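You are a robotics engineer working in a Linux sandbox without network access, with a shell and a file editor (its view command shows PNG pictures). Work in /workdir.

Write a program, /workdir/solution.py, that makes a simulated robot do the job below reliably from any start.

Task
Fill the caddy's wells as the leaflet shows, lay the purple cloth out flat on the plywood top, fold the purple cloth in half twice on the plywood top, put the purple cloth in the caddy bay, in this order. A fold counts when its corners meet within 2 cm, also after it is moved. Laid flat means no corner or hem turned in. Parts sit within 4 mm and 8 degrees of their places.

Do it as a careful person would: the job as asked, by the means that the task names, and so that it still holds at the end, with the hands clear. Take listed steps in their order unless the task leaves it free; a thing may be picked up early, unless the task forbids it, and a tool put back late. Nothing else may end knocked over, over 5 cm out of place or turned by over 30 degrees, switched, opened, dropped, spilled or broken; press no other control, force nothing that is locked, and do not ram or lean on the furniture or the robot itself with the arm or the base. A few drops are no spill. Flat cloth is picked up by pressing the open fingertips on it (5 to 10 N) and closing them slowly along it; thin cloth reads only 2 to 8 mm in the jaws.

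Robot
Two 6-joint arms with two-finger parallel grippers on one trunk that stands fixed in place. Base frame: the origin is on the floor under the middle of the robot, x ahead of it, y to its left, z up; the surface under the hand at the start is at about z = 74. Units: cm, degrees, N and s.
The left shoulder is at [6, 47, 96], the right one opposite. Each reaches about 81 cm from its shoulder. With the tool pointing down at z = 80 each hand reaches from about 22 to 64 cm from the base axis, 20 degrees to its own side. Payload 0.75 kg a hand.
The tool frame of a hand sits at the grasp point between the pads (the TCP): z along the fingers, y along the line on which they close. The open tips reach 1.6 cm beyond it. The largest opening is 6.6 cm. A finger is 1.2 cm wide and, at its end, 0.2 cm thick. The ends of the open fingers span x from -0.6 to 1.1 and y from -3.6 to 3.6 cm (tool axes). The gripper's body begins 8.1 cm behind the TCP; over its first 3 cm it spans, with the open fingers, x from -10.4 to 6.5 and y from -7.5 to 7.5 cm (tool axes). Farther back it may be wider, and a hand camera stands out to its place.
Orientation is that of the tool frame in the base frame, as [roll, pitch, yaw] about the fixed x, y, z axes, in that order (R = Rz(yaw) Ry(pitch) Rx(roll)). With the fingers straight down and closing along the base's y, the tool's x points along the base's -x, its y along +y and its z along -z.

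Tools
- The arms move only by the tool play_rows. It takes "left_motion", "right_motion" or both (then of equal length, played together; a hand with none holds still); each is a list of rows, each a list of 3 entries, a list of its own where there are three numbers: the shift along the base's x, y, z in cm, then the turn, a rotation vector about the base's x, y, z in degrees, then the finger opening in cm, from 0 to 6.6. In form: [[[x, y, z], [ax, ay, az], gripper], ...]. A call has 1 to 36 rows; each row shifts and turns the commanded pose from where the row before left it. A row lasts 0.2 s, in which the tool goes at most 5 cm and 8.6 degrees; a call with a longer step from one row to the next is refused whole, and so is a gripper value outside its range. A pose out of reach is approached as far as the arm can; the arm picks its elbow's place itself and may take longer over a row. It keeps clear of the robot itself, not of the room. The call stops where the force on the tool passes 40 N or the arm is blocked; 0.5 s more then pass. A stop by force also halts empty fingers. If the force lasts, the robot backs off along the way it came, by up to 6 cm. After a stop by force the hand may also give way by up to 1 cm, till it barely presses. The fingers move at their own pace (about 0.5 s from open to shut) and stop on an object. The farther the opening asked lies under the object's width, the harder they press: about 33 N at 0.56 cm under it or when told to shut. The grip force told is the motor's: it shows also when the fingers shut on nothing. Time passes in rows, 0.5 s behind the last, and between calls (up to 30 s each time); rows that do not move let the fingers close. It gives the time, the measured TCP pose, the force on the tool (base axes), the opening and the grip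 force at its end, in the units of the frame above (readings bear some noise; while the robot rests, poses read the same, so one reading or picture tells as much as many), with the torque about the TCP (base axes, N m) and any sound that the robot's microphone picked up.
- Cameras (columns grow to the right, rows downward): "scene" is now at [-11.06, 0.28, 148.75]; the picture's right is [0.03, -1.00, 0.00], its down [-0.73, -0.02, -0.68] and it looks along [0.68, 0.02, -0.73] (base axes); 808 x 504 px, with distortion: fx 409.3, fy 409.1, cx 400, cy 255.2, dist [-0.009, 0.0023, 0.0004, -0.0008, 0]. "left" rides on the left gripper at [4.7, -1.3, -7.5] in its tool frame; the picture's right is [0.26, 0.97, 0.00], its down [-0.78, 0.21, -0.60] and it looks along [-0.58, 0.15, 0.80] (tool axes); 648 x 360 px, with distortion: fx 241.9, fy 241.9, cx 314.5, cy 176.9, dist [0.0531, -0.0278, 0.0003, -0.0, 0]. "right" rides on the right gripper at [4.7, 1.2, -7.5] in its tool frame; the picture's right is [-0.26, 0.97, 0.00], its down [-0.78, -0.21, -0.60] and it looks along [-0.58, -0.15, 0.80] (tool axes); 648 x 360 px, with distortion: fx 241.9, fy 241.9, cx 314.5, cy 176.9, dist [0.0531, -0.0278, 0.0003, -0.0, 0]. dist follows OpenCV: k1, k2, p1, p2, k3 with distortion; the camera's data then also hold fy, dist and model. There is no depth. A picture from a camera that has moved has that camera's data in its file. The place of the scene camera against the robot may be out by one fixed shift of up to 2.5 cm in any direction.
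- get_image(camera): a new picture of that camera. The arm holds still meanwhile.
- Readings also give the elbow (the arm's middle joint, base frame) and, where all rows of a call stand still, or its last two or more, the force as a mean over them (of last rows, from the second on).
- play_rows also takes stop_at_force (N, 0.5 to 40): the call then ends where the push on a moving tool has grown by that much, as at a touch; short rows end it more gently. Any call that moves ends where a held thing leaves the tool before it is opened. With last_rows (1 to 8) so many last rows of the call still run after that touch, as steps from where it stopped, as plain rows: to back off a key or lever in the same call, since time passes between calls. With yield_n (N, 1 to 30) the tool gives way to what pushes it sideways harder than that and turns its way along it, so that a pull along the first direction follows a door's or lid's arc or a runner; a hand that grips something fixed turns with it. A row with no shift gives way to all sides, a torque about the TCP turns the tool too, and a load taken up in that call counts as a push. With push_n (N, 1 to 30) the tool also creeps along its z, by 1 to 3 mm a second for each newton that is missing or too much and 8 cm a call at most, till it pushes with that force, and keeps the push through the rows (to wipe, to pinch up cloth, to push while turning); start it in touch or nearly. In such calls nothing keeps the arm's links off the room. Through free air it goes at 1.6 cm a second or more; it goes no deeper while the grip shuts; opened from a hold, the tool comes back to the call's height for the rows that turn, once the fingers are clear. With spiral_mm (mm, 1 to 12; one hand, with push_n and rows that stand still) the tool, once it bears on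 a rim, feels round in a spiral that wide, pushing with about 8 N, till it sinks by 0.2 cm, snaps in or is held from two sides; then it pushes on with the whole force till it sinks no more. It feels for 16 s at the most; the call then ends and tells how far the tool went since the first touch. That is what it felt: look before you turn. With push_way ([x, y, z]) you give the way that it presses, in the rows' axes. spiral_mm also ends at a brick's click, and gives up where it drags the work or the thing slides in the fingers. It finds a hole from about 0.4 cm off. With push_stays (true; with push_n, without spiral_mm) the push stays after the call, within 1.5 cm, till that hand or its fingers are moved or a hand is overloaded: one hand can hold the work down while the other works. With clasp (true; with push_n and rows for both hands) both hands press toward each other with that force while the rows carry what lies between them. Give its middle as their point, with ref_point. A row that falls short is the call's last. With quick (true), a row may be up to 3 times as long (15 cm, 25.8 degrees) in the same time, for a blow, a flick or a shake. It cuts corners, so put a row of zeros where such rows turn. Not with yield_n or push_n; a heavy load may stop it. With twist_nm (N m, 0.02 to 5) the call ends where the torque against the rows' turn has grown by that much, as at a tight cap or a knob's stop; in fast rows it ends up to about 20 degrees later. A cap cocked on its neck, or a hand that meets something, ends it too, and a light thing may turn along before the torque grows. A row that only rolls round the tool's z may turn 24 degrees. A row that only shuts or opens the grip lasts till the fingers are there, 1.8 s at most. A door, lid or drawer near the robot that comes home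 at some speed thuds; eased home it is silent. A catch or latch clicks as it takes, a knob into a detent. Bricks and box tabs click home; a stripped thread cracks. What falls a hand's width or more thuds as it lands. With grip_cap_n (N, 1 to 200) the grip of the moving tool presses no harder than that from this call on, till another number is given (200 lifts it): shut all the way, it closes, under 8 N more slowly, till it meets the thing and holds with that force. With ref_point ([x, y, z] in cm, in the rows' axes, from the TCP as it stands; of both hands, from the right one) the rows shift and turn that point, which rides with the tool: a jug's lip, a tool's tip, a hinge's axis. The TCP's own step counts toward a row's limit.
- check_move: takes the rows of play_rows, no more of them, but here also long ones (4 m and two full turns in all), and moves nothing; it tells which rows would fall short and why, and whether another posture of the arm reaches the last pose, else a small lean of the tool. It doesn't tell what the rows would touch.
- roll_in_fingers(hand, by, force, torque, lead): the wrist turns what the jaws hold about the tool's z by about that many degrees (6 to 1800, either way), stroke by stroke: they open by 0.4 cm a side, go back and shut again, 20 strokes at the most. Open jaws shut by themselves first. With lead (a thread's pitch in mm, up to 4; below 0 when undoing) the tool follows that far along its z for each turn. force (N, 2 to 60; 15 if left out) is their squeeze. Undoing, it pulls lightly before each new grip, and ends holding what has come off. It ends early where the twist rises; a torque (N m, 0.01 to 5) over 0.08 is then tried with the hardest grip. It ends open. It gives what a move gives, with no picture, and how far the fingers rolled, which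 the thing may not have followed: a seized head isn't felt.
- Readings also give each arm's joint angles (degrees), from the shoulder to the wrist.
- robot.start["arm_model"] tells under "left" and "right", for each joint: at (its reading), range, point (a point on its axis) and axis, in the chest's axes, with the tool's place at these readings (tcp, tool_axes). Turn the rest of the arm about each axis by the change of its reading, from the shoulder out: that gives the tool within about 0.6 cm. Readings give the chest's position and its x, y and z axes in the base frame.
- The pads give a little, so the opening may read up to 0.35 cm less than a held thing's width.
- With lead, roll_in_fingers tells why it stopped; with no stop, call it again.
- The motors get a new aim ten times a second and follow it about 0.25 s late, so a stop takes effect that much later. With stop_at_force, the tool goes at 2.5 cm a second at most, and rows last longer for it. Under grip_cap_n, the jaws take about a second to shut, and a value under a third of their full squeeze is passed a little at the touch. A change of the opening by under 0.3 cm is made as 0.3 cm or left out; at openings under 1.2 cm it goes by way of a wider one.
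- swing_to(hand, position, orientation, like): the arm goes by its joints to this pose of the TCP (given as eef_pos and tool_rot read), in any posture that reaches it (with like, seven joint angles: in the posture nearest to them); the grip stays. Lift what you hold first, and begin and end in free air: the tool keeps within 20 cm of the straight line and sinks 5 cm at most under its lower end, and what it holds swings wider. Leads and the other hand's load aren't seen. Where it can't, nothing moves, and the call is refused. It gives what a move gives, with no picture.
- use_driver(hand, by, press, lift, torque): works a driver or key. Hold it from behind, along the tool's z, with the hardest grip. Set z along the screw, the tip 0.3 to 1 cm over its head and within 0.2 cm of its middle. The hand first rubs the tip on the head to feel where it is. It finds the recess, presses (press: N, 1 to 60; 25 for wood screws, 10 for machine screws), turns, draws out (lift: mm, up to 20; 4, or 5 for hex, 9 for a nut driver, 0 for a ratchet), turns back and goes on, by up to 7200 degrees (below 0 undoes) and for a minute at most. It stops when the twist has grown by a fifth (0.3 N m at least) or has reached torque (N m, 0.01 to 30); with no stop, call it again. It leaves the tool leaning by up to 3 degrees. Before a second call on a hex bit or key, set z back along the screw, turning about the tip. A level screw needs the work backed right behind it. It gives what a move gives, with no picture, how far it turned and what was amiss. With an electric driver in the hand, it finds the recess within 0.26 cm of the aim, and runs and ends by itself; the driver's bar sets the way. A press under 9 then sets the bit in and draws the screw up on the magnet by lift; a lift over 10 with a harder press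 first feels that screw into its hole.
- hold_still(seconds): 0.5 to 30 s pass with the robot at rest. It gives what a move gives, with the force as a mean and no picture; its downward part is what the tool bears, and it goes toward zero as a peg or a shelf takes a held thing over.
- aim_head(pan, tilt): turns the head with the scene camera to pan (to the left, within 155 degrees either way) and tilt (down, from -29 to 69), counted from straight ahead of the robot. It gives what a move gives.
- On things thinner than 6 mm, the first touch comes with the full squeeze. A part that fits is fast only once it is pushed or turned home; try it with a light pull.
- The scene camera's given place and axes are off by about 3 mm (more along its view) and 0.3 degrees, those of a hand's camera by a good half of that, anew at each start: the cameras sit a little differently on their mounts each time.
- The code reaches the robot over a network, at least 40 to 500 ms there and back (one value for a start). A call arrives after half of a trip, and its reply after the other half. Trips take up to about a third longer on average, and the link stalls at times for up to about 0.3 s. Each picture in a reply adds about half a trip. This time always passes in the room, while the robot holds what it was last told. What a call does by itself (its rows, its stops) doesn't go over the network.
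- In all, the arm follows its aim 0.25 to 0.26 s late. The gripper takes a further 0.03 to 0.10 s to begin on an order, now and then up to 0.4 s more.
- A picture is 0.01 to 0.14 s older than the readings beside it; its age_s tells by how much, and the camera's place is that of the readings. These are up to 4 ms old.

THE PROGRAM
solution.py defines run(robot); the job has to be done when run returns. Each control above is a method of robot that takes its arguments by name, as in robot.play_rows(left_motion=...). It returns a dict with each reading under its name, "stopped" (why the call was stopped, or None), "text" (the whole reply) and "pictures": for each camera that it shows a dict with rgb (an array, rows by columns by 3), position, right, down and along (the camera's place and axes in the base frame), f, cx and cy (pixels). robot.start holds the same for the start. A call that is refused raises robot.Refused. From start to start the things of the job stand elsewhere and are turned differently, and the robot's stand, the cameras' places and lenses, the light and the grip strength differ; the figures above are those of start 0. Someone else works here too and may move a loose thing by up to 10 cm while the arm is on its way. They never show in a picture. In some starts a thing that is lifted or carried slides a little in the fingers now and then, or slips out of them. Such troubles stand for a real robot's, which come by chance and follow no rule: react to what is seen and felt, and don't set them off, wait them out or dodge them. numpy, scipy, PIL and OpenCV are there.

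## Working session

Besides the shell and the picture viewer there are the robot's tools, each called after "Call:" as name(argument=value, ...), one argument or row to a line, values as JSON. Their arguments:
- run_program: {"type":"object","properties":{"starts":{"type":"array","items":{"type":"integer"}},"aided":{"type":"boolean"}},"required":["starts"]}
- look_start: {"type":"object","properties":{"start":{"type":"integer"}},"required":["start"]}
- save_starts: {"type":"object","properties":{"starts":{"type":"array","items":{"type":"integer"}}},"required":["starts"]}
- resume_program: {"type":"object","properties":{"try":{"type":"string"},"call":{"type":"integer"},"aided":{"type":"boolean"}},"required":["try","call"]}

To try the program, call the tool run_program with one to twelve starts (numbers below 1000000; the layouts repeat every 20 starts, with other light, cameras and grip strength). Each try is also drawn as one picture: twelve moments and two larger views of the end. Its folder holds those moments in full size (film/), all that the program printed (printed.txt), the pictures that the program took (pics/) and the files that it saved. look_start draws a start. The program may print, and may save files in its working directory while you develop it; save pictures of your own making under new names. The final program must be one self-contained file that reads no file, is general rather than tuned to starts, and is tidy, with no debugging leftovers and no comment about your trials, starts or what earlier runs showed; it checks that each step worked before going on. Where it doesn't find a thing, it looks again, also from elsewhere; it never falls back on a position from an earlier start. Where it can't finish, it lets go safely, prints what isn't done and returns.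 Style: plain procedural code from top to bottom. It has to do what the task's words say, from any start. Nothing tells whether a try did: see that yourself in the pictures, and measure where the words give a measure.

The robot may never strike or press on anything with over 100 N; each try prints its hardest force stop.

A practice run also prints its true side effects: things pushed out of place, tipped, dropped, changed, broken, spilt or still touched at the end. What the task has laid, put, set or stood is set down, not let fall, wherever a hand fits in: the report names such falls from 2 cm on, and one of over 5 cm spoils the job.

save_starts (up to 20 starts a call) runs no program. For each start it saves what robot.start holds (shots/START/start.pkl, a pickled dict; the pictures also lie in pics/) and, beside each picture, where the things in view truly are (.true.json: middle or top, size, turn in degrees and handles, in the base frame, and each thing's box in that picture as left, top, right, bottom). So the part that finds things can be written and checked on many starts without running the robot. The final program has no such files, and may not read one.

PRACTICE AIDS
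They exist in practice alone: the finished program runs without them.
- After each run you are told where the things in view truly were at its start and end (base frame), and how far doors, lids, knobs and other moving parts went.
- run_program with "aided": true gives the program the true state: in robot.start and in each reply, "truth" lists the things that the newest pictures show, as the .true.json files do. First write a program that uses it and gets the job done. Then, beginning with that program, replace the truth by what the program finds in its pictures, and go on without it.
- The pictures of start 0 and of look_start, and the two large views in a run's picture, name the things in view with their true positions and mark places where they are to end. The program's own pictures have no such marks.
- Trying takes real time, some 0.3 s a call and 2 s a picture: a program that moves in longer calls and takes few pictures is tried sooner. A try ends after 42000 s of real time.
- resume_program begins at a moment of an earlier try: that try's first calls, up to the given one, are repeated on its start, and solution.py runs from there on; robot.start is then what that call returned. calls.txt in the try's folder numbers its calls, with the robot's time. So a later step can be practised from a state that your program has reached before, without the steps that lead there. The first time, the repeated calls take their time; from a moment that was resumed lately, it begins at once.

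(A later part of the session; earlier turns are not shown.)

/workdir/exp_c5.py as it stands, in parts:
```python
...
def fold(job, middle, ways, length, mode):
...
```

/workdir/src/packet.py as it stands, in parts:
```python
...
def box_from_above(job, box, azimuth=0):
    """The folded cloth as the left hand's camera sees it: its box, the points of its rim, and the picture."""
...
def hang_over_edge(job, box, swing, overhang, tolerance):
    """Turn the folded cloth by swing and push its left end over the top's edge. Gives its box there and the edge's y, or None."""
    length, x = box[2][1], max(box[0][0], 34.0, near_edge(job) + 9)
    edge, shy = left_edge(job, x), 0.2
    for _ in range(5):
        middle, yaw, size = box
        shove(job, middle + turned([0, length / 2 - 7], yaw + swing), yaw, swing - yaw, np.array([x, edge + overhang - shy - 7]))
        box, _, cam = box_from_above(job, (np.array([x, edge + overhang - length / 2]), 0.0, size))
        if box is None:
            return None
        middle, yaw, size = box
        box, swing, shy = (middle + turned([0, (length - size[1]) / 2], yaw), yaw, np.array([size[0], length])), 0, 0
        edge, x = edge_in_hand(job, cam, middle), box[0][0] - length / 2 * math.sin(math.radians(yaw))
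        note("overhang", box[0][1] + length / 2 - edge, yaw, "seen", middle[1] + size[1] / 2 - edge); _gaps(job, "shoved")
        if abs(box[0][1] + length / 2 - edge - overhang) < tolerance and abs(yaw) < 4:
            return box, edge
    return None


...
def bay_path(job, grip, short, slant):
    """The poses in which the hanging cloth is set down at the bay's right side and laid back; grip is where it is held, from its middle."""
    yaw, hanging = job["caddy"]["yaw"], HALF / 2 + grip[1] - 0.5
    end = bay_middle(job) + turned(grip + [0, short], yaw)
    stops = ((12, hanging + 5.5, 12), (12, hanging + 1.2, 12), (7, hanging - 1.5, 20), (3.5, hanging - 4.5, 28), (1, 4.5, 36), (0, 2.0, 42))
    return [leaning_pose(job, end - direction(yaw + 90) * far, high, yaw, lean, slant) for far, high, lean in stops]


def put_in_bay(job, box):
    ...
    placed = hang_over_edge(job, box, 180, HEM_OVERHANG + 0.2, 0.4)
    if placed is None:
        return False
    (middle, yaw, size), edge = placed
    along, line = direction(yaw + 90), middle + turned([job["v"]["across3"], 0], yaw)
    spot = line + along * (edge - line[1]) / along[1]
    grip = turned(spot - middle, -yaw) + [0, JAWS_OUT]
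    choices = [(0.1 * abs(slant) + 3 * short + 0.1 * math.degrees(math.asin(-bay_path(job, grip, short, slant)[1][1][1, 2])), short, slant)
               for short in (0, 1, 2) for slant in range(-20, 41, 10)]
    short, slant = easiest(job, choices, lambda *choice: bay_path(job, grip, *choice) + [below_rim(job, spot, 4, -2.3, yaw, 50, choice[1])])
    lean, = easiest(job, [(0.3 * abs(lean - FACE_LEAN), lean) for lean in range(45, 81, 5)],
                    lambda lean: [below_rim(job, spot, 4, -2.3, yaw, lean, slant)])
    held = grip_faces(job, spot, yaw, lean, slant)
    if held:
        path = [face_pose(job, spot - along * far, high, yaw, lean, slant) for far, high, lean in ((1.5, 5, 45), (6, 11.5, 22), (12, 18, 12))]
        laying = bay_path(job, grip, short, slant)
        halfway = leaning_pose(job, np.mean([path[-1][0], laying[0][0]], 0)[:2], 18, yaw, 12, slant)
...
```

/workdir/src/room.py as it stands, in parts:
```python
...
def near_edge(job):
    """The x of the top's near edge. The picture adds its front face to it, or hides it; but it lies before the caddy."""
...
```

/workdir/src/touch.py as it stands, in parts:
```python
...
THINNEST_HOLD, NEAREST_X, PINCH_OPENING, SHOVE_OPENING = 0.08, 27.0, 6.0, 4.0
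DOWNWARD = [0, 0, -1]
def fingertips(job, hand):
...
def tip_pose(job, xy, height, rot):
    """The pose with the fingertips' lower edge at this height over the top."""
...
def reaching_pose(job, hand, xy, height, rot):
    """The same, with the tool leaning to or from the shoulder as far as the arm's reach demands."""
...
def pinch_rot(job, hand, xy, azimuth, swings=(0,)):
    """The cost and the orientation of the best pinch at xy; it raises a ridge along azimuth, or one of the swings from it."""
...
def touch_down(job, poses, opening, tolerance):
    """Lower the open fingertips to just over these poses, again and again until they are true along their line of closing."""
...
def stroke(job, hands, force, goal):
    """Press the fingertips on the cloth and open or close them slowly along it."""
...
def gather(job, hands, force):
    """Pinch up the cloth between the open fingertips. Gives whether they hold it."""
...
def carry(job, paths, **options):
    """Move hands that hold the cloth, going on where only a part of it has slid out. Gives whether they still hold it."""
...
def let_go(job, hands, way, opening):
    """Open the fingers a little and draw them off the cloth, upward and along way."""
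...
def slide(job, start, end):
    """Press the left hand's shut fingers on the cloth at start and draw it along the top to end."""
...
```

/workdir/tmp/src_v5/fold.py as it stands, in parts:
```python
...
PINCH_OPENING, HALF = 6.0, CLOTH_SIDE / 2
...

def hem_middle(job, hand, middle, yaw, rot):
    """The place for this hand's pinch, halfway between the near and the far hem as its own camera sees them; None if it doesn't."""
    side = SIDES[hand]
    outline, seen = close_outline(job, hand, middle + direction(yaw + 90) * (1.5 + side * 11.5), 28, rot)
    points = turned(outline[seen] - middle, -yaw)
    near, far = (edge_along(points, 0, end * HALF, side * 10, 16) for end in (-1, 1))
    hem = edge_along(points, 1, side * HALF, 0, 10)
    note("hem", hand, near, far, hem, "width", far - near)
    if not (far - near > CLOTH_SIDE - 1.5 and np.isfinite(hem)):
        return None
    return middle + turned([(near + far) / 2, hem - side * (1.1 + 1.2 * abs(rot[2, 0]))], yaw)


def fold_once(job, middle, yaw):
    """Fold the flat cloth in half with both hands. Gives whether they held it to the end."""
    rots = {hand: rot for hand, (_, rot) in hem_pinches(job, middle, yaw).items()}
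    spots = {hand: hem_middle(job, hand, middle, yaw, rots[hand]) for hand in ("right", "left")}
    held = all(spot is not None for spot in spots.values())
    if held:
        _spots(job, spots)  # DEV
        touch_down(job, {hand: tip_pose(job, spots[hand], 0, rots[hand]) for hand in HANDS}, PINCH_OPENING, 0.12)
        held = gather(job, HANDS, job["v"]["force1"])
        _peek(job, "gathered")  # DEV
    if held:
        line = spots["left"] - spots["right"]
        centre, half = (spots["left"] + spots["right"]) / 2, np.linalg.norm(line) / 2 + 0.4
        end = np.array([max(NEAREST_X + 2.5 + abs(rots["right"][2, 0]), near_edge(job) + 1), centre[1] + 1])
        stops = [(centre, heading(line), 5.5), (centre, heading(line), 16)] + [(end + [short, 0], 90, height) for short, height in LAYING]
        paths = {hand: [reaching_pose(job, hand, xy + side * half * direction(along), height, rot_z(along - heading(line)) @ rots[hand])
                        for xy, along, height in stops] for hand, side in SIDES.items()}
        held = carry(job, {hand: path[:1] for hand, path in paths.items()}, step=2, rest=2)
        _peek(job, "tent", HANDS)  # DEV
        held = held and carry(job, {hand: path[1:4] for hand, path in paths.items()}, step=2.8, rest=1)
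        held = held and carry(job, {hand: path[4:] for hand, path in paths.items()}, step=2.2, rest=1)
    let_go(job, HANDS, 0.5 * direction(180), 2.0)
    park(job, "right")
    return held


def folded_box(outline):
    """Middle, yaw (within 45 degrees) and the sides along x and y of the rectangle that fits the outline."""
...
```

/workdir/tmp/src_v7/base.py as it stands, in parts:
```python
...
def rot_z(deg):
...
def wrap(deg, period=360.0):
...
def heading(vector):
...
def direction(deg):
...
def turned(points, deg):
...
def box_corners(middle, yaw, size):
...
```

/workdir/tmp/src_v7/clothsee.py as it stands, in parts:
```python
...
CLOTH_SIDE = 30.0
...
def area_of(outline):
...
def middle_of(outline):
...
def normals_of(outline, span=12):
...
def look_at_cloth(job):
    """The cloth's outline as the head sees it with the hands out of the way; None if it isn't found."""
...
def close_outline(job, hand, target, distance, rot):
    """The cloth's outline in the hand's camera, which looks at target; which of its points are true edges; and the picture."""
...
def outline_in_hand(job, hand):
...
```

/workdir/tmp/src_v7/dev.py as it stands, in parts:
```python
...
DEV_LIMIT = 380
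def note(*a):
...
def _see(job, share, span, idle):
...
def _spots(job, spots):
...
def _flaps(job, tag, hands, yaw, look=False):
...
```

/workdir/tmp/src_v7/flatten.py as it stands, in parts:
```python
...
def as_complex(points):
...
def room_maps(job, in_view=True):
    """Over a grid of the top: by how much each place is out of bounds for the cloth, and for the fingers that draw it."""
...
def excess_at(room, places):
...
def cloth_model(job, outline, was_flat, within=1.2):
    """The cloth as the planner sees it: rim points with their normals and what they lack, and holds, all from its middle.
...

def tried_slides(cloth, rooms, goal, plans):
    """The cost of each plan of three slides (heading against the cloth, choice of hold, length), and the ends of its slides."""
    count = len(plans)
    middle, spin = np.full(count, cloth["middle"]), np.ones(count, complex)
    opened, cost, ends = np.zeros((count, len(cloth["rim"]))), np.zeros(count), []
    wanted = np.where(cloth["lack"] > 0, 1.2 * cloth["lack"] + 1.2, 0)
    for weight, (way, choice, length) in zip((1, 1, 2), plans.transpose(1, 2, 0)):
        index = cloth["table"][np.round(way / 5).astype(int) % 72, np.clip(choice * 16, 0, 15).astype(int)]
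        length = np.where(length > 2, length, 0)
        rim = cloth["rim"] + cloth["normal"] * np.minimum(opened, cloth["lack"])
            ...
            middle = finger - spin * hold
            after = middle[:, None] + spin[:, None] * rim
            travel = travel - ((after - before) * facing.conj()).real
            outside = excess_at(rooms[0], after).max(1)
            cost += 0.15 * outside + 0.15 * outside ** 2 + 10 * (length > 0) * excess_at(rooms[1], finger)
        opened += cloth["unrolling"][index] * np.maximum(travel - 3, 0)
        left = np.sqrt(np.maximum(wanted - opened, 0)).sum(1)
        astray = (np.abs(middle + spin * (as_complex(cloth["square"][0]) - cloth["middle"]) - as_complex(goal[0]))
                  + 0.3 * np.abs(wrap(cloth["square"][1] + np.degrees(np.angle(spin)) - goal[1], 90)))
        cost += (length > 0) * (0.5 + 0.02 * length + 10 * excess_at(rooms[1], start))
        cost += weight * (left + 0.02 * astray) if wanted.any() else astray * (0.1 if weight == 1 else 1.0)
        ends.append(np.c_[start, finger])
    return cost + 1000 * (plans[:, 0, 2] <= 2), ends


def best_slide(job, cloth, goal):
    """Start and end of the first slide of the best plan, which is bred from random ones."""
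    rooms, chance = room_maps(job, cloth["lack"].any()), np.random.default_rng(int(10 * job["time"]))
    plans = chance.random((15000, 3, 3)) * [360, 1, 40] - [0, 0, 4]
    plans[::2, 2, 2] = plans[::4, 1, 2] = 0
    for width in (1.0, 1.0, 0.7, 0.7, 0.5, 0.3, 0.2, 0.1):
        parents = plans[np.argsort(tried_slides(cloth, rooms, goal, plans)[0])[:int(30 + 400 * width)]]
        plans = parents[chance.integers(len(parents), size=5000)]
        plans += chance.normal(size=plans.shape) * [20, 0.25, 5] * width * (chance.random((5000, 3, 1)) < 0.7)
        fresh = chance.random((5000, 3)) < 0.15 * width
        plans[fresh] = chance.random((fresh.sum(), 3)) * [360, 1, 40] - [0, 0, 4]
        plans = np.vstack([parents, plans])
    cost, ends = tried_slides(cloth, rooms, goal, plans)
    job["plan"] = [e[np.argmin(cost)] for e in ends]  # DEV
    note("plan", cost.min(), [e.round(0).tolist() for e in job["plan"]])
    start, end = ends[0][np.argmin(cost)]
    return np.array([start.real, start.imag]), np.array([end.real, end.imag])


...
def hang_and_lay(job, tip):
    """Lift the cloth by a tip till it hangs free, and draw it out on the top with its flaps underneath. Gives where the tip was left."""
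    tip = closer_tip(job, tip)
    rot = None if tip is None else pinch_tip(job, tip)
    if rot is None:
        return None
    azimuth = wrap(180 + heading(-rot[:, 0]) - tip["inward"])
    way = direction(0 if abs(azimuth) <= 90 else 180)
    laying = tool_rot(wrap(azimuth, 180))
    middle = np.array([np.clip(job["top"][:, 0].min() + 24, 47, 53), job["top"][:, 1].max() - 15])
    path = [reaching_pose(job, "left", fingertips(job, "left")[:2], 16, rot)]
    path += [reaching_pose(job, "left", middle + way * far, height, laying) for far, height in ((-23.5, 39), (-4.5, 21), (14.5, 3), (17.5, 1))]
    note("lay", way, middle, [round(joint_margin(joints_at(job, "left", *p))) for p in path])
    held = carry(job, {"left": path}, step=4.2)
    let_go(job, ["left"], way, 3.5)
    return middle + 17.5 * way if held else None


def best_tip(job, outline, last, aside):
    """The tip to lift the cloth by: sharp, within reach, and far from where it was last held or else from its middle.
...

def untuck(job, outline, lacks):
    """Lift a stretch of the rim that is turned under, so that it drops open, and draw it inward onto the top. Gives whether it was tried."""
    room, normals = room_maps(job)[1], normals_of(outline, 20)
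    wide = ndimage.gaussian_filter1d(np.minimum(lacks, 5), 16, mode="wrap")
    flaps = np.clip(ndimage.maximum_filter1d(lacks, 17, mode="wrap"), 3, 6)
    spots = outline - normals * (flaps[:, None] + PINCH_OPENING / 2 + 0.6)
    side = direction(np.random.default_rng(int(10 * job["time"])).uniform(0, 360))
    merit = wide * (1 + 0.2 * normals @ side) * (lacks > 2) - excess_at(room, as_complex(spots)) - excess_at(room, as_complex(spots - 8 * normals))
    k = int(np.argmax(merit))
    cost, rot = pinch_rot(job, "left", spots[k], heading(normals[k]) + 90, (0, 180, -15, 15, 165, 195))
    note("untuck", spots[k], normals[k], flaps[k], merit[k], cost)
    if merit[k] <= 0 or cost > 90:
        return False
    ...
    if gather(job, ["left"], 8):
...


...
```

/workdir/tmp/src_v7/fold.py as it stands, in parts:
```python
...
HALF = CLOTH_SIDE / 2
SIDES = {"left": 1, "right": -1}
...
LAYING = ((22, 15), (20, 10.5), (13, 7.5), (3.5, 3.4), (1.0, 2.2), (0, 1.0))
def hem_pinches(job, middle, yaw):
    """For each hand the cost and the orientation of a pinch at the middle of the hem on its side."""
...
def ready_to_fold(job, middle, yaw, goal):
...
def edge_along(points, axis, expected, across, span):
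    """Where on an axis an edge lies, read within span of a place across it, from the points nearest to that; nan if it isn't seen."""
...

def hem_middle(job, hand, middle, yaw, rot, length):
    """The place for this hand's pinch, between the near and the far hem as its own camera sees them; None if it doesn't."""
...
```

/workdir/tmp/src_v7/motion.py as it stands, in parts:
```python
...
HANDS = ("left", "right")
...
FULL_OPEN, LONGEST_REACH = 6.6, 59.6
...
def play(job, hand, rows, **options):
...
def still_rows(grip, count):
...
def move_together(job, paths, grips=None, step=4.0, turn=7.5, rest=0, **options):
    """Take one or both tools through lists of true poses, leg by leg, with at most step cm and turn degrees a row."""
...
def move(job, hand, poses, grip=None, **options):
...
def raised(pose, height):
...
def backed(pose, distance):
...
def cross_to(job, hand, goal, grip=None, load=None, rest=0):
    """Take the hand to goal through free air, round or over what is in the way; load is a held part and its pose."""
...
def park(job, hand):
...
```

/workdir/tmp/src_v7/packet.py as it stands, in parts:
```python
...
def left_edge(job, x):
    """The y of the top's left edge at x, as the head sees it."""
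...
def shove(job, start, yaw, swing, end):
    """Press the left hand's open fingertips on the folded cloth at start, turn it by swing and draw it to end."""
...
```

```bash
cd /workdir; cut -c1-220 runs/029_start18/log.txt
```

```text
[2 192 7] FOLD1 (array([35.10936916, 24.2087401 ]), -0.7071533203125, array([14.62847649, 30.03631206]))
[2 192 7] GAPS fold1 [1.0, 0.9, 29.6, 29.6, 29.8, 29.4] [[42.1, 38.9, 74.1], [41.1, 38.7, 74.1], [40.6, 9.1, 74.1], [41.5, 9.3, 74.1]] top 75.7
[6 205 112] shoved [-0.55, 0.4, 0.0] [-0.52, 0.05] [0.53, -1.6, -0.41]
[9 212 139] box (array([34.97151597, 52.79005806]), np.float64(-0.42874506082096975), array([14.6015189 , 30.37152141])) 0.62
[9 212 139] edge 0.2 0.04 21
[9 212 139] overhang 1.26 -0.43 seen 1.6
[9 212 139] GAPS shoved [1.1, 0.9, 29.6, 29.6, 29.8, 29.4] [[42.3, 67.6, 74.0], [41.2, 67.4, 74.0], [41.1, 37.8, 74.1], [42.0, 38.0, 74.1]] top 75.7
[13 220 213] shoved [-0.3, 0.28, 0.0] [-0.44, 0.02] [0.5, -1.06, -0.43]
[16 225 242] box (array([35.16310259, 53.33722601]), np.float64(-1.56889712397), array([14.59940794, 30.12451513])) 0.61
[16 225 242] edge 0.2 0.04 21
[16 225 242] overhang 1.93 -1.57 seen 2.02
[16 225 242] GAPS shoved [1.5, 0.8, 29.5, 29.0, 29.8, 28.8] [[42.8, 68.1, 73.6], [41.7, 67.4, 72.9], [41.1, 38.4, 74.1], [41.9, 38.6, 74.1]] top 75.6
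[16 225 242] easiest 2.0 (2.0, 75, 20)
[19 232 262] arrive [[-0.23, -0.07, -0.01]]
[22 233 269] FLAPS open left tip [36.6, 66.0, 75.2] hold 6.01 A[6.1, 2.3, -0.5] B[5.1, 1.5, -1.2] C[5.3, -27.5, 0.0] D[6.0, -27.2, 0.0] top 75.6
[25 236 294] FLAPS shut left tip [36.6, 66.4, 74.6] hold 0.24 A[6.1, 1.9, -0.1] B[5.0, 1.6, -0.5] C[5.3, -27.9, 0.0] D[6.1, -27.7, 0.0] top 75.6
[26 242 360] carried [([35.9, 41.6, 77.8], 0.24)]
[27 243 377] arrive [[-0.03, 0.07, 0.14]]
[29 243 383] FLAPS laid 2 left tip [35.9, 40.2, 75.7] hold 0.24 A[6.0, -1.8, 1.7] B[5.0, -1.0, 2.4] C[5.3, -1.8, 0.0] D[6.1, -1.8, 0.0] top 76.8
[33 250 416] box (array([34.91960625, 45.83273404]), np.float64(-2.590460255814409), array([15.06783738, 15.25286341])) 1.0
[33 250 416] FOLD2 (array([34.91960625, 45.83273404]), np.float64(-2.590460255814409), array([15.06783738, 15.25286341]))
[33 250 416] GAPS fold2 [1.4, 0.8, 0.4, 1.3, 0.9, 1.7] [[41.9, 38.1, 74.5], [40.8, 38.6, 75.3], [41.1, 38.3, 74.1], [41.9, 38.3, 74.1]] top 76.8
[38 266 609] shoved [-0.52, 0.56, 0.0] [-0.38, -0.13] [0.36, -1.86, 0.28]
[41 272 642] box (array([35.06240798, 60.28561699]), np.float64(-24.845525823055105), array([15.50988959, 15.18795447])) 0.84
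[41 272 642] edge 0.1 0.04 28
[41 272 642] overhang 1.66 -24.85 seen 1.6
[41 272 642] GAPS shoved [1.4, 0.9, 1.0, 1.9, 1.5, 1.9] [[31.5, 70.2, 73.5], [32.1, 69.4, 74.5], [32.4, 69.5, 72.6], [31.5, 69.6, 72.7]] top 76.7
[45 281 723] shoved [-0.21, -0.31, 0.0] [-0.26, -0.28] [0.75, -0.86, 0.09]
[48 286 743] box (array([38.58162115, 60.9793564 ]), np.float64(-0.9666470929767625), array([15.5414068 , 15.22743392])) 1.0
[48 286 743] edge 0.1 0.04 25
[48 286 743] overhang 2.34 -0.97 seen 2.32
[48 286 743] GAPS shoved [1.3, 0.9, 0.5, 1.6, 1.3, 1.4] [[31.3, 68.7, 74.1], [32.2, 68.1, 74.8], [32.2, 68.4, 73.2], [31.4, 68.5, 73.7]] top 76.6
[48 286 744] easiest 1.2 (1.1999898623603944, 0, 0)
[48 286 744] easiest 3.0 (3.0, 65)
[51 293 755] arrive [[-0.17, -0.19, -0.22]]
[52 294 758] arrive [[0.08, 0.01, -0.03]]
[55 296 764] FLAPS open left tip [36.5, 65.1, 74.7] hold 5.96 A[-5.3, 3.4, 0.0] B[-4.4, 2.9, 0.7] C[-4.4, 3.2, -0.9] D[-5.2, 3.3, -0.4] top 76.6
[58 299 785] FLAPS shut left tip [36.7, 66.3, 74.6] hold 0.4 A[-5.2, 2.5, 1.3] B[-4.2, 1.7, 2.1] C[-4.1, 2.6, -0.1] D[-5.0, 2.5, 0.2] top 76.6
[59 305 841] carried [([32.6, 7.5, 92.2], 0.37)]
[61 305 846] FLAPS hung 3 left tip [32.6, 7.5, 92.2] hold 0.37 A[-5.3, 0.5, 20.5] B[-4.3, -0.5, 20.0] C[-3.6, 2.7, 19.5] D[-5.2, 1.1, 20.0] top 94.6
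[62 308 866] carried [([32.4, 7.5, 91.9], 0.37)]
[64 308 870] FLAPS leant 3 left tip [32.4, 7.4, 91.9] hold 0.37 A[-5.2, 1.8, 19.5] B[-4.3, 1.0, 19.6] C[-4.1, 2.5, 18.4] D[-5.2, 1.8, 19.0] top 93.7
[65 311 888] carried [([32.6, 7.4, 92.1], 0.37)]
[65 311 888] FLAPS hung again left tip [32.6, 7.4, 92.1] hold 0.37 A[-5.3, 0.3, 20.3] B[-4.3, -0.6, 19.9] C[-4.2, 1.7, 19.7] D[-5.3, 0.9, 19.7] top 94.4
[66 314 904] carried [([32.4, 12.5, 84.8], 0.37)]
[68 314 908] FLAPS landed 3 left tip [32.4, 12.5, 84.8] hold 0.37 A[-5.2, 1.4, 12.7] B[-4.3, 0.2, 12.6] C[-3.9, 2.5, 11.9] D[-5.0, 1.8, 12.0] top 86.9
[69 317 930] carried [([32.7, 19.5, 76.1], 0.37)]
[71 317 933] FLAPS laid 3 left tip [32.7, 19.5, 76.1] hold 0.37 A[-5.3, 2.1, 3.5] B[-4.4, 1.2, 3.6] C[-3.2, 3.5, 1.5] D[-4.9, 2.7, 2.5] top 77.8
[75 326 962] box (array([34.28192457, 15.16059352]), np.float64(-5.39872456162053), array([15.13831667, 15.13569346])) 0.89
[75 326 962] REHEARSED True (array([34.28192457, 15.16059352]), np.float64(-5.39872456162053), array([15.13831667, 15.13569346])) [34.77, 13.9]
[75 326 962] GAPS rehearsed [1.2, 0.9, 0.9, 1.7, 1.4, 1.7] [[27.8, 23.3, 74.8], [28.6, 22.5, 75.2], [29.0, 23.7, 74.1], [28.1, 23.7, 74.1]] top 76.8
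[75 326 962] carrier [(np.float64(36.5), 'left', 8, 0), (np.float64(11.2), 'right', 12, 0)]
[79 339 982] touch [[0.19, 0.11, 1.44]]
[80 341 985] touch [[-0.09, 0.13, 0.94]]
[81 342 988] touch [[0.07, 0.04, 1.32]]
[82 344 991] touch [[-0.38, -0.19, 1.06]]
[84 344 993] FLAPS over 4 right tip [33.4, 8.9, 75.6] hold 4.44 A[-6.9, 13.8, 0.7] B[-6.0, 13.0, 1.1] C[-5.7, 14.3, 0.0] D[-6.6, 14.2, 0.0] top 76.8
[85 347 1010] STOPPED ['right'] stopped in row 8 (right hand): the held thing left the tool; the commanded pose is now the [(array([34.2,  8.9, 76.3]), array([ -7.2, -12.5,   1.7]))]
[85 347 1010] gathered [([33.64, 9.33, 74.81], 0.66, [-7.2, -12.5, 1.7])]
[87 347 1013] FLAPS gathered 4 right tip [33.7, 9.3, 74.8] hold 0.66 A[-7.3, 13.4, 0.8] B[-6.5, 11.8, 1.1] C[-6.2, 14.0, 0.0] D[-7.1, 13.9, 0.0] top 76.9
[88 350 1037] carried [([35.1, 0.8, 82.3], 0.22)]
[88 350 1037] FLAPS lifted 4 right tip [35.1, 0.8, 82.3] hold 0.22 A[-7.8, 10.1, 0.7] B[-6.8, 7.9, 0.9] C[-6.8, 10.6, 0.0] D[-7.7, 10.4, 0.0] top 83.0
[89 352 1069] carried [([35.2, -13.8, 76.8], 0.22)]
[91 352 1073] FLAPS laid 4 right tip [35.2, -13.8, 76.8] hold 0.22 A[-7.4, 14.3, 1.1] B[-6.3, 11.4, 1.4] C[-7.0, 14.3, 0.4] D[-7.6, 14.4, 0.5] top 77.8
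[96 366 1103] box (array([35.45706329, -7.83218746]), np.float64(0.9332585172155243), array([15.78056711, 17.15532153])) 0.93
[96 366 1103] BAY True (array([35.45706329, -7.83218746]), np.float64(0.9332585172155243), array([15.78056711, 17.15532153])) [34.77, -8.6]
[96 366 1103] GAPS bay [3.0, 0.6, 0.6, 3.0, 0.8, 3.3] [[27.9, 0.5, 75.2], [28.9, -2.3, 75.5], [28.3, 0.5, 74.5], [27.7, 0.6, 74.6]] top 77.8
```

```bash
cd /workdir && python3 rv.py 3 0.55 029_start18:41,54,57,60,63,70,75,83,96 && cp tmp/a.png tmp/b.png && python3 rv.py 4 2 029_start18:61,64,68,71@290,150,450,330
```

```text
(no output)
```

View /workdir/tmp/b.png

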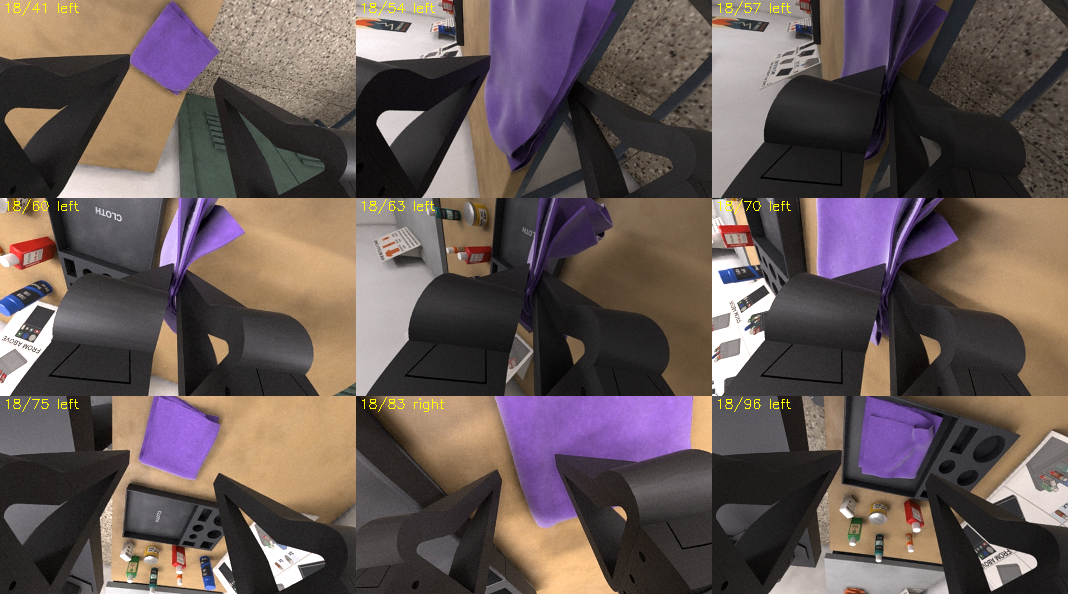

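View /workdir/tmp/a.png

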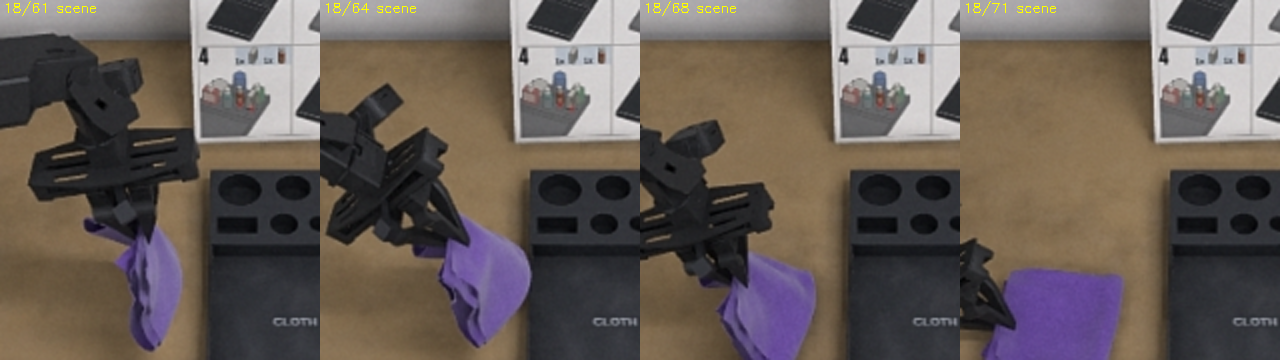

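```bash
cd /workdir
python3 - <<'E'
import re
def sub(f,a,b,cnt=1):
    s=open(f).read();assert a in s,(f,a[:60]);open(f,'w').write(s.replace(a,b,cnt))
F='src/flatten.py'
s=open(F).read();s=s[:s.index('def untuck')]+'''def tuck_of(outline, lacks, aim):
    """Of the stretches of the rim that are turned in, the one that faces most nearly toward aim: its heading, middle and width."""
    normals, ways = as_complex(normals_of(outline)), np.arange(0, 360, 3)
    shares = np.exp(-(wrap(np.angle(normals, deg=True) - ways[:, None]) / 15) ** 2) * lacks ** 2
    weights = shares.sum(1)
    peaks = np.flatnonzero((weights == ndimage.maximum_filter1d(weights, 15, mode="wrap")) & (weights > 0.4 * weights.max()))
    share = shares[peaks[np.argmin(np.abs(wrap(ways[peaks] - aim)))]]
    facing, middle = np.angle(share @ normals, deg=True), middle_of(outline)
    far = np.average(outline - middle, 0, share) @ direction(facing)
    return facing, middle + far * direction(facing), lacks[share > 0.2 * share.max()].max()


def open_over_edge(job, outline, aim):
    """Bring a tucked stretch of the rim to the top's left edge, let it drop open there, and draw the cloth back over the edge."""
    x = max(near_edge(job) + 24, 46)
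    goal = np.array([x, left_edge(job, x) - 5])
    for _ in range(7):
        cloth = cloth_model(job, outline, False, 0.8)
        if not cloth["lack"].any():
            return
        aim, place, width = tuck_of(outline, cloth["lacks"], aim)
        note("tuck", aim, place, width, "goal", goal)
        if abs(wrap(aim - 90)) < 22 and np.linalg.norm(place - goal) < 6.5:
            start = place - direction(aim) * (np.clip(width, 2, 5) + job["v"]["drop"] + 2.3)
            end = np.array([place[0], goal[1] + 5 - 2.3])
            shove(job, start, aim - 90, wrap(90 - aim), end, 4)
            opposite = end - [0, np.max((start - outline) @ direction(aim)) - 4]
            slide(job, opposite, opposite - [0, 20])
            return
        start, end, spin = best_slide(job, dict(cloth, lack=0 * cloth["lack"], square=(place, aim)), (goal, 90), 360)
        slide(job, start, end)
        aim, outline = aim + spin, look_at_cloth(job)
        if outline is None:
            return
        _see(job, area_of(outline) / 900, 0, -1)  # DEV


def iron_corner(job, corner, inward):
    """Pull out the creases at a corner: spread the fingertips on the cloth across it, and wipe its tip down. Gives whether it is in reach."""
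    spot = corner + 4.3 * direction(inward)
    cost, rot = pinch_rot(job, "left", spot, inward, (0, 180, -15, 15, 165, 195))
    note("iron", corner, inward, cost)
    if cost > 90 or excess_at(room_maps(job)[1], as_complex([spot]))[0] > 2:
        return False
    pose = tip_pose(job, spot, 0.2, rot)
    cross_to(job, "left", raised(pose, 7), 3.8)
    _flaps(job, "iron 0", ["left"], inward, True)  # DEV
    move(job, "left", [raised(pose, 2), pose], step=2.5)
    stroke(job, ["left"], 8, FULL_OPEN)
    move(job, "left", [raised(pose, 4)], step=2.5)
    _flaps(job, "iron 1", ["left"], inward, True)  # DEV
    wipe = [tip_pose(job, corner + far * direction(inward), height, rot) for far, height in ((4.3, 3), (3.8, 1.2), (1.6, 0.1))]
    move(job, "left", wipe[:1], 0, rest=2)
    move(job, "left", wipe[1:], step=1.2)
    play(job, "left", still_rows(0, 4), push_n=6, push_way=DOWNWARD)
    move(job, "left", [raised(wipe[-1], 3), raised(pose, 7)])
    _flaps(job, "iron 2", ["left"], inward, True)  # DEV
    return True


def creased_corner(outline, cloth):
    """The corner at which the cloth lacks a little, and the direction into the cloth from it; None if that isn't what it lacks."""
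    corners = box_corners(*cloth["square"], (CLOTH_SIDE - 0.6,) * 2)
    distances = np.linalg.norm(corners - outline[np.argmax(cloth["lacks"])], axis=1)
    corner = corners[np.argmin(distances)]
    return (corner, heading(cloth["square"][0] - corner)) if distances.min() < 7 and cloth["lacks"].max() < 2.0 else None


def lay_flat(job, goal):
    """Open the cloth out and bring it to where it can be folded. Gives its middle and yaw there, or None."""
    least, idle, lays, last, lack, cures = np.inf, 0, 0, None, np.inf, 0
    for _ in range(70):
        if job["time"] > DEV_LIMIT: return None  # DEV
        outline = look_at_cloth(job)
        if outline is None:
            return None
        share = area_of(outline) / CLOTH_SIDE ** 2
        span = 2 * cv2.minEnclosingCircle(outline.astype(np.float32))[1]
        _see(job, share, span, idle)  # DEV
        stuck = idle >= (2 if share < 0.55 else 4 if share < 0.7 else 7)
        if stuck or share < 0.28 or (0 <= lays < 3 and share < 0.55 and span < 37):
            last = hang_and_lay(job, best_tip(job, outline, last, stuck and share < 0.6))
            least, idle, lays, lack, cures = np.inf, 0, max(lays, 0) + 1, np.inf, 0
            continue
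        cloth = cloth_model(job, outline, lack == 0, min(1.1 + 0.12 * cures, 1.5))
        lack = np.sqrt(cloth["lack"]).sum()
        note("lack", lack, cloth["lack"].max(), cloth["square"])
        if lack == 0 and ready_to_fold(job, *cloth["square"], goal):
            return cloth["square"]
        idle = 0 if lack < (0.88 if share > 0.6 else 0.94) * least or lack == 0 else idle + 1
        least, lays, last = min(least, lack), -1, None
        if idle >= (1 if cures else 2) and share > 0.76 and cloth["lack"].max() < 6.5:
            corner = creased_corner(outline, cloth) if cures % 2 == 0 else None
            if not (corner and iron_corner(job, *corner)):
                open_over_edge(job, outline, -90 if cures else 90)
            cures += 1
        else:
            slide(job, *best_slide(job, cloth, goal)[:2])
    return None
'''
open(F,'w').write(s)
sub(F,'def tried_slides(cloth, rooms, goal, plans):\n    """The cost of each plan of three slides (heading against the cloth, choice of hold, length), and the ends of its slides."""',
 'def tried_slides(cloth, rooms, goal, period, plans):\n    """The cost of each plan of three slides (heading against the cloth, choice of hold, length), and each slide\'s ends and spin."""')
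sub(F,'- goal[1], 90)))','- goal[1], period)))')
sub(F,'ends.append(np.c_[start, finger])','ends.append(np.c_[start, finger, spin])')
sub(F,'''def best_slide(job, cloth, goal):
    """Start and end of the first slide of the best plan, which is bred from random ones."""
    rooms, chance = room_maps(job, cloth["lack"].any())''','''def best_slide(job, cloth, goal, period=90):
    """Start, end and spin of the first slide of the best plan, which is bred from random ones."""
    rooms, chance = room_maps(job, cloth["lacks"].any())''')
sub(F,'tried_slides(cloth, rooms, goal, plans)','tried_slides(cloth, rooms, goal, period, plans)',5)
sub(F,'''    start, end = ends[0][np.argmin(cost)]
    return np.array([start.real, start.imag]), np.array([end.real, end.imag])''','''    start, end, spin = ends[0][np.argmin(cost)]
    return np.array([start.real, start.imag]), np.array([end.real, end.imag]), np.angle(spin, deg=True)''')
sub(F,'''    let_go(job, ["left"], way, 3.5)
    return middle''','''    if held and job["v"]["spread"]:
        move(job, "left", [reaching_pose(job, "left", middle + way * 18, 0.2, laying)])
        stroke(job, ["left"], 6, job["v"]["spread"])
    let_go(job, ["left"], way, max(3.5, job["left"]["grip"]))
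    return middle''')
# fold
F='src/fold.py'
s=open(F).read();s=s[:s.index('def hem_middle')]+'''def hem_middle(job, hand, middle, yaw, rot):
    """The place for this hand's pinch, between the near and the far hem as its own camera sees them; None if it doesn't."""
    side = SIDES[hand]
    outline, seen, _ = close_outline(job, hand, middle + direction(yaw + 90) * (1.5 + side * 11.5), 28, rot)
    points = turned(outline[seen] - middle, -yaw)
    near, far = (edge_along(points, 0, end * (HALF - 0.3), side * 12, 16) for end in (-1, 1))
    hems = np.array([edge_along(points, 1, side * HALF, end * 6, 6) for end in (-1, 1)])
    note("hem", hand, near, far, hems, "width", far - near)
    if not (np.isfinite(far - near) and np.isfinite(hems).any()):
        return None
    return middle + turned([(near + far) / 2 + job["v"]["bias1"], np.nanmean(hems) - side * (job["v"]["inset1"] + 1.2 * abs(rot[2, 0]))], yaw)


def uneven(job, hand, yaw):
    """By how much the far corner lies farther from this hand's pinch than the near one; 0 if they aren't both in view."""
    outline, seen, _ = outline_in_hand(job, hand)
    points = turned(outline - fingertips(job, hand)[:2], -yaw) * [1, SIDES[hand]]
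    corners = [np.argmax(points @ [end, 0.5] - 99 * (points[:, 1] < -4)) for end in (-1, 1)] if seen.any() else []
    note("uneven", hand, [(points[k].round(2).tolist(), bool(seen[k])) for k in corners])
    return points[corners, 0].sum() if corners and seen[corners].all() else 0.0


def pinch_hems(job, middle, yaw, rots):
    """Pinch the middles of the left and the right hem, anew if the cloth gathers unevenly. Gives the two places, or None."""
    for tries_left in (2, 1, 0):
        spots = {hand: hem_middle(job, hand, middle, yaw, rots[hand]) for hand in ("right", "left")}
        if any(spot is None for spot in spots.values()):
            return None
        _spots(job, spots)  # DEV
        poses = {hand: tip_pose(job, spots[hand], 0, rots[hand]) for hand in HANDS}
        touch_down(job, poses, PINCH_OPENING, 0.12)
        held = gather(job, HANDS, job["v"]["force1"])
        _flaps(job, "gathered 1", HANDS, yaw)  # DEV
        spots = {hand: (spots[hand] + fingertips(job, hand)[:2]) / 2 for hand in HANDS}
        held = held and carry(job, {hand: [tip_pose(job, spots[hand], 3.5, rots[hand])] for hand in HANDS}, step=2, rest=2)
        _flaps(job, "tent 1", HANDS, yaw)  # DEV
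        if held and max(abs(uneven(job, hand, yaw)) for hand in HANDS) < (job["v"]["even"] if tries_left else np.inf):
            return spots
        move_together(job, {hand: [raised(pose, 0.2)] for hand, pose in poses.items()}, step=1.5)
        stroke(job, HANDS, 10, FULL_OPEN)
        move_together(job, {hand: [raised(pose, 2), raised(backed(pose, 2), 4)] for hand, pose in poses.items()}, step=2)
        _flaps(job, "spread 1", HANDS, yaw)  # DEV
    return None


def fold_once(job, middle, yaw):
    """Fold the flat cloth in half with both hands. Gives whether they held it to the end."""
    rots = {hand: rot for hand, (_, rot) in hem_pinches(job, middle, yaw).items()}
    spots = pinch_hems(job, middle, yaw, rots)
    held = spots is not None
    if held:
        line = spots["left"] - spots["right"]
        centre, half = (spots["left"] + spots["right"]) / 2, np.linalg.norm(line) / 2 + 0.15
        end = np.array([max(NEAREST_X + 2.5 + abs(rots["right"][2, 0]), near_edge(job) + 2.5), centre[1] + 1])
        stops = [(centre, heading(line), 15)] + [(end + [short, 0], 90, height) for short, height in LAYING]
        paths = {hand: [reaching_pose(job, hand, xy + side * half * direction(along), height, rot_z(along - heading(line)) @ rots[hand])
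                        for xy, along, height in stops] for hand, side in SIDES.items()}
        held = carry(job, {hand: path[:3] for hand, path in paths.items()}, step=2.8, rest=1)
        _flaps(job, "hang 1", HANDS, 0)  # DEV
        held = held and carry(job, {hand: path[3:] for hand, path in paths.items()}, step=2.2, rest=1)
        _flaps(job, "laid 1", HANDS, 0)  # DEV
        let_go(job, HANDS, 0.8 * direction(180), 2.0)
    park(job, "right")
    return held
'''
open(F,'w').write(s)
F='src/packet.py'
sub(F,'edge, shy = left_edge(job, x), 0.2','edge, shy = left_edge(job, x), 4.0 if swing else 0.0')
sub(F,'box, _, cam = box_from_above(job, (np.array([x, edge + overhang - length / 2]), 0.0, size))','box, _, cam = box_from_above(job, (np.array([x, edge + overhang - shy - length / 2]), 0.0, size))')
sub(F,'yaw, swing - yaw, np.array','yaw, swing - yaw, np.array')
sub(F,'turned(grip + [0, short], yaw)','turned(grip + [0, short - 1.0], yaw)')
sub(F,'for short in (0, 1, 2) for','for short in (0, 1, 2, 3) for')
s=open(F).read();s=re.sub(r'        if job\["v"\].get\("swing_test"\).*?(?=        held = held and carry)','',s,flags=re.S);open(F,'w').write(s)
E
sed -n '/^def hang_over_edge/,/^def face_pose/p' src/packet.py; sed -n '/^def put_in_bay/,$p' src/packet.py
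```

```text
def hang_over_edge(job, box, swing, overhang, tolerance):
    """Turn the folded cloth by swing and push its left end over the top's edge. Gives its box there and the edge's y, or None."""
    length, x = box[2][1], max(box[0][0], 34.0, near_edge(job) + 9)
    edge, shy = left_edge(job, x), 4.0 if swing else 0.0
    for _ in range(5):
        middle, yaw, size = box
        shove(job, middle + turned([0, length / 2 - 7], yaw + swing), yaw, swing - yaw, np.array([x, edge + overhang - shy - 7]))
        box, _, cam = box_from_above(job, (np.array([x, edge + overhang - shy - length / 2]), 0.0, size))
        if box is None:
            return None
        middle, yaw, size = box
        box, swing, shy = (middle + turned([0, (length - size[1]) / 2], yaw), yaw, np.array([size[0], length])), 0, 0
        edge, x = edge_in_hand(job, cam, middle), box[0][0] - length / 2 * math.sin(math.radians(yaw))
        note("overhang", box[0][1] + length / 2 - edge, yaw, "seen", middle[1] + size[1] / 2 - edge); _gaps(job, "shoved")
        if abs(box[0][1] + length / 2 - edge - overhang) < tolerance and abs(yaw) < 4:
            return box, edge
    return None


def face_pose(job, xy, height, yaw, lean, slant):
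def put_in_bay(job, box):
    """Take the folded cloth by its open end and lay it in the bay. Gives whether the hand held it to the end."""
    placed = hang_over_edge(job, box, 180, HEM_OVERHANG + 0.2, 0.4)
    if placed is None:
        return False
    (middle, yaw, size), edge = placed
    along, line = direction(yaw + 90), middle + turned([job["v"]["across3"], 0], yaw)
    spot = line + along * (edge - line[1]) / along[1]
    grip = turned(spot - middle, -yaw) + [0, JAWS_OUT]
    choices = [(0.1 * abs(slant) + 3 * short + 0.1 * math.degrees(math.asin(-bay_path(job, grip, short, slant)[1][1][1, 2])), short, slant)
               for short in (0, 1, 2, 3) for slant in range(-20, 41, 10)]
    short, slant = easiest(job, choices, lambda *choice: bay_path(job, grip, *choice) + [below_rim(job, spot, 4, -2.3, yaw, 50, choice[1])])
    lean, = easiest(job, [(0.3 * abs(lean - FACE_LEAN), lean) for lean in range(45, 81, 5)],
                    lambda lean: [below_rim(job, spot, 4, -2.3, yaw, lean, slant)])
    held = grip_faces(job, spot, yaw, lean, slant)
    if held:
        path = [face_pose(job, spot - along * far, high, yaw, lean, slant) for far, high, lean in ((1.5, 5, 45), (6, 11.5, 22), (12, 18, 12))]
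        laying = bay_path(job, grip, short, slant)
        halfway = leaning_pose(job, np.mean([path[-1][0], laying[0][0]], 0)[:2], 18, yaw, 12, slant)
        held = carry(job, {"left": path + [halfway, laying[0]]}, step=3, rest=2)
        _flaps(job, "hung 3", ["left"], 0, True)  # DEV
        held = held and carry(job, {"left": laying[1:3]}, step=1.4, rest=1)
        _flaps(job, "landed 3", ["left"], 0, True)  # DEV
        held = held and carry(job, {"left": laying[3:]}, step=1.6, rest=2)
        _flaps(job, "laid 3", ["left"], 0, True)  # DEV
    release_faces(job, 0.6 * along)
    return held
```

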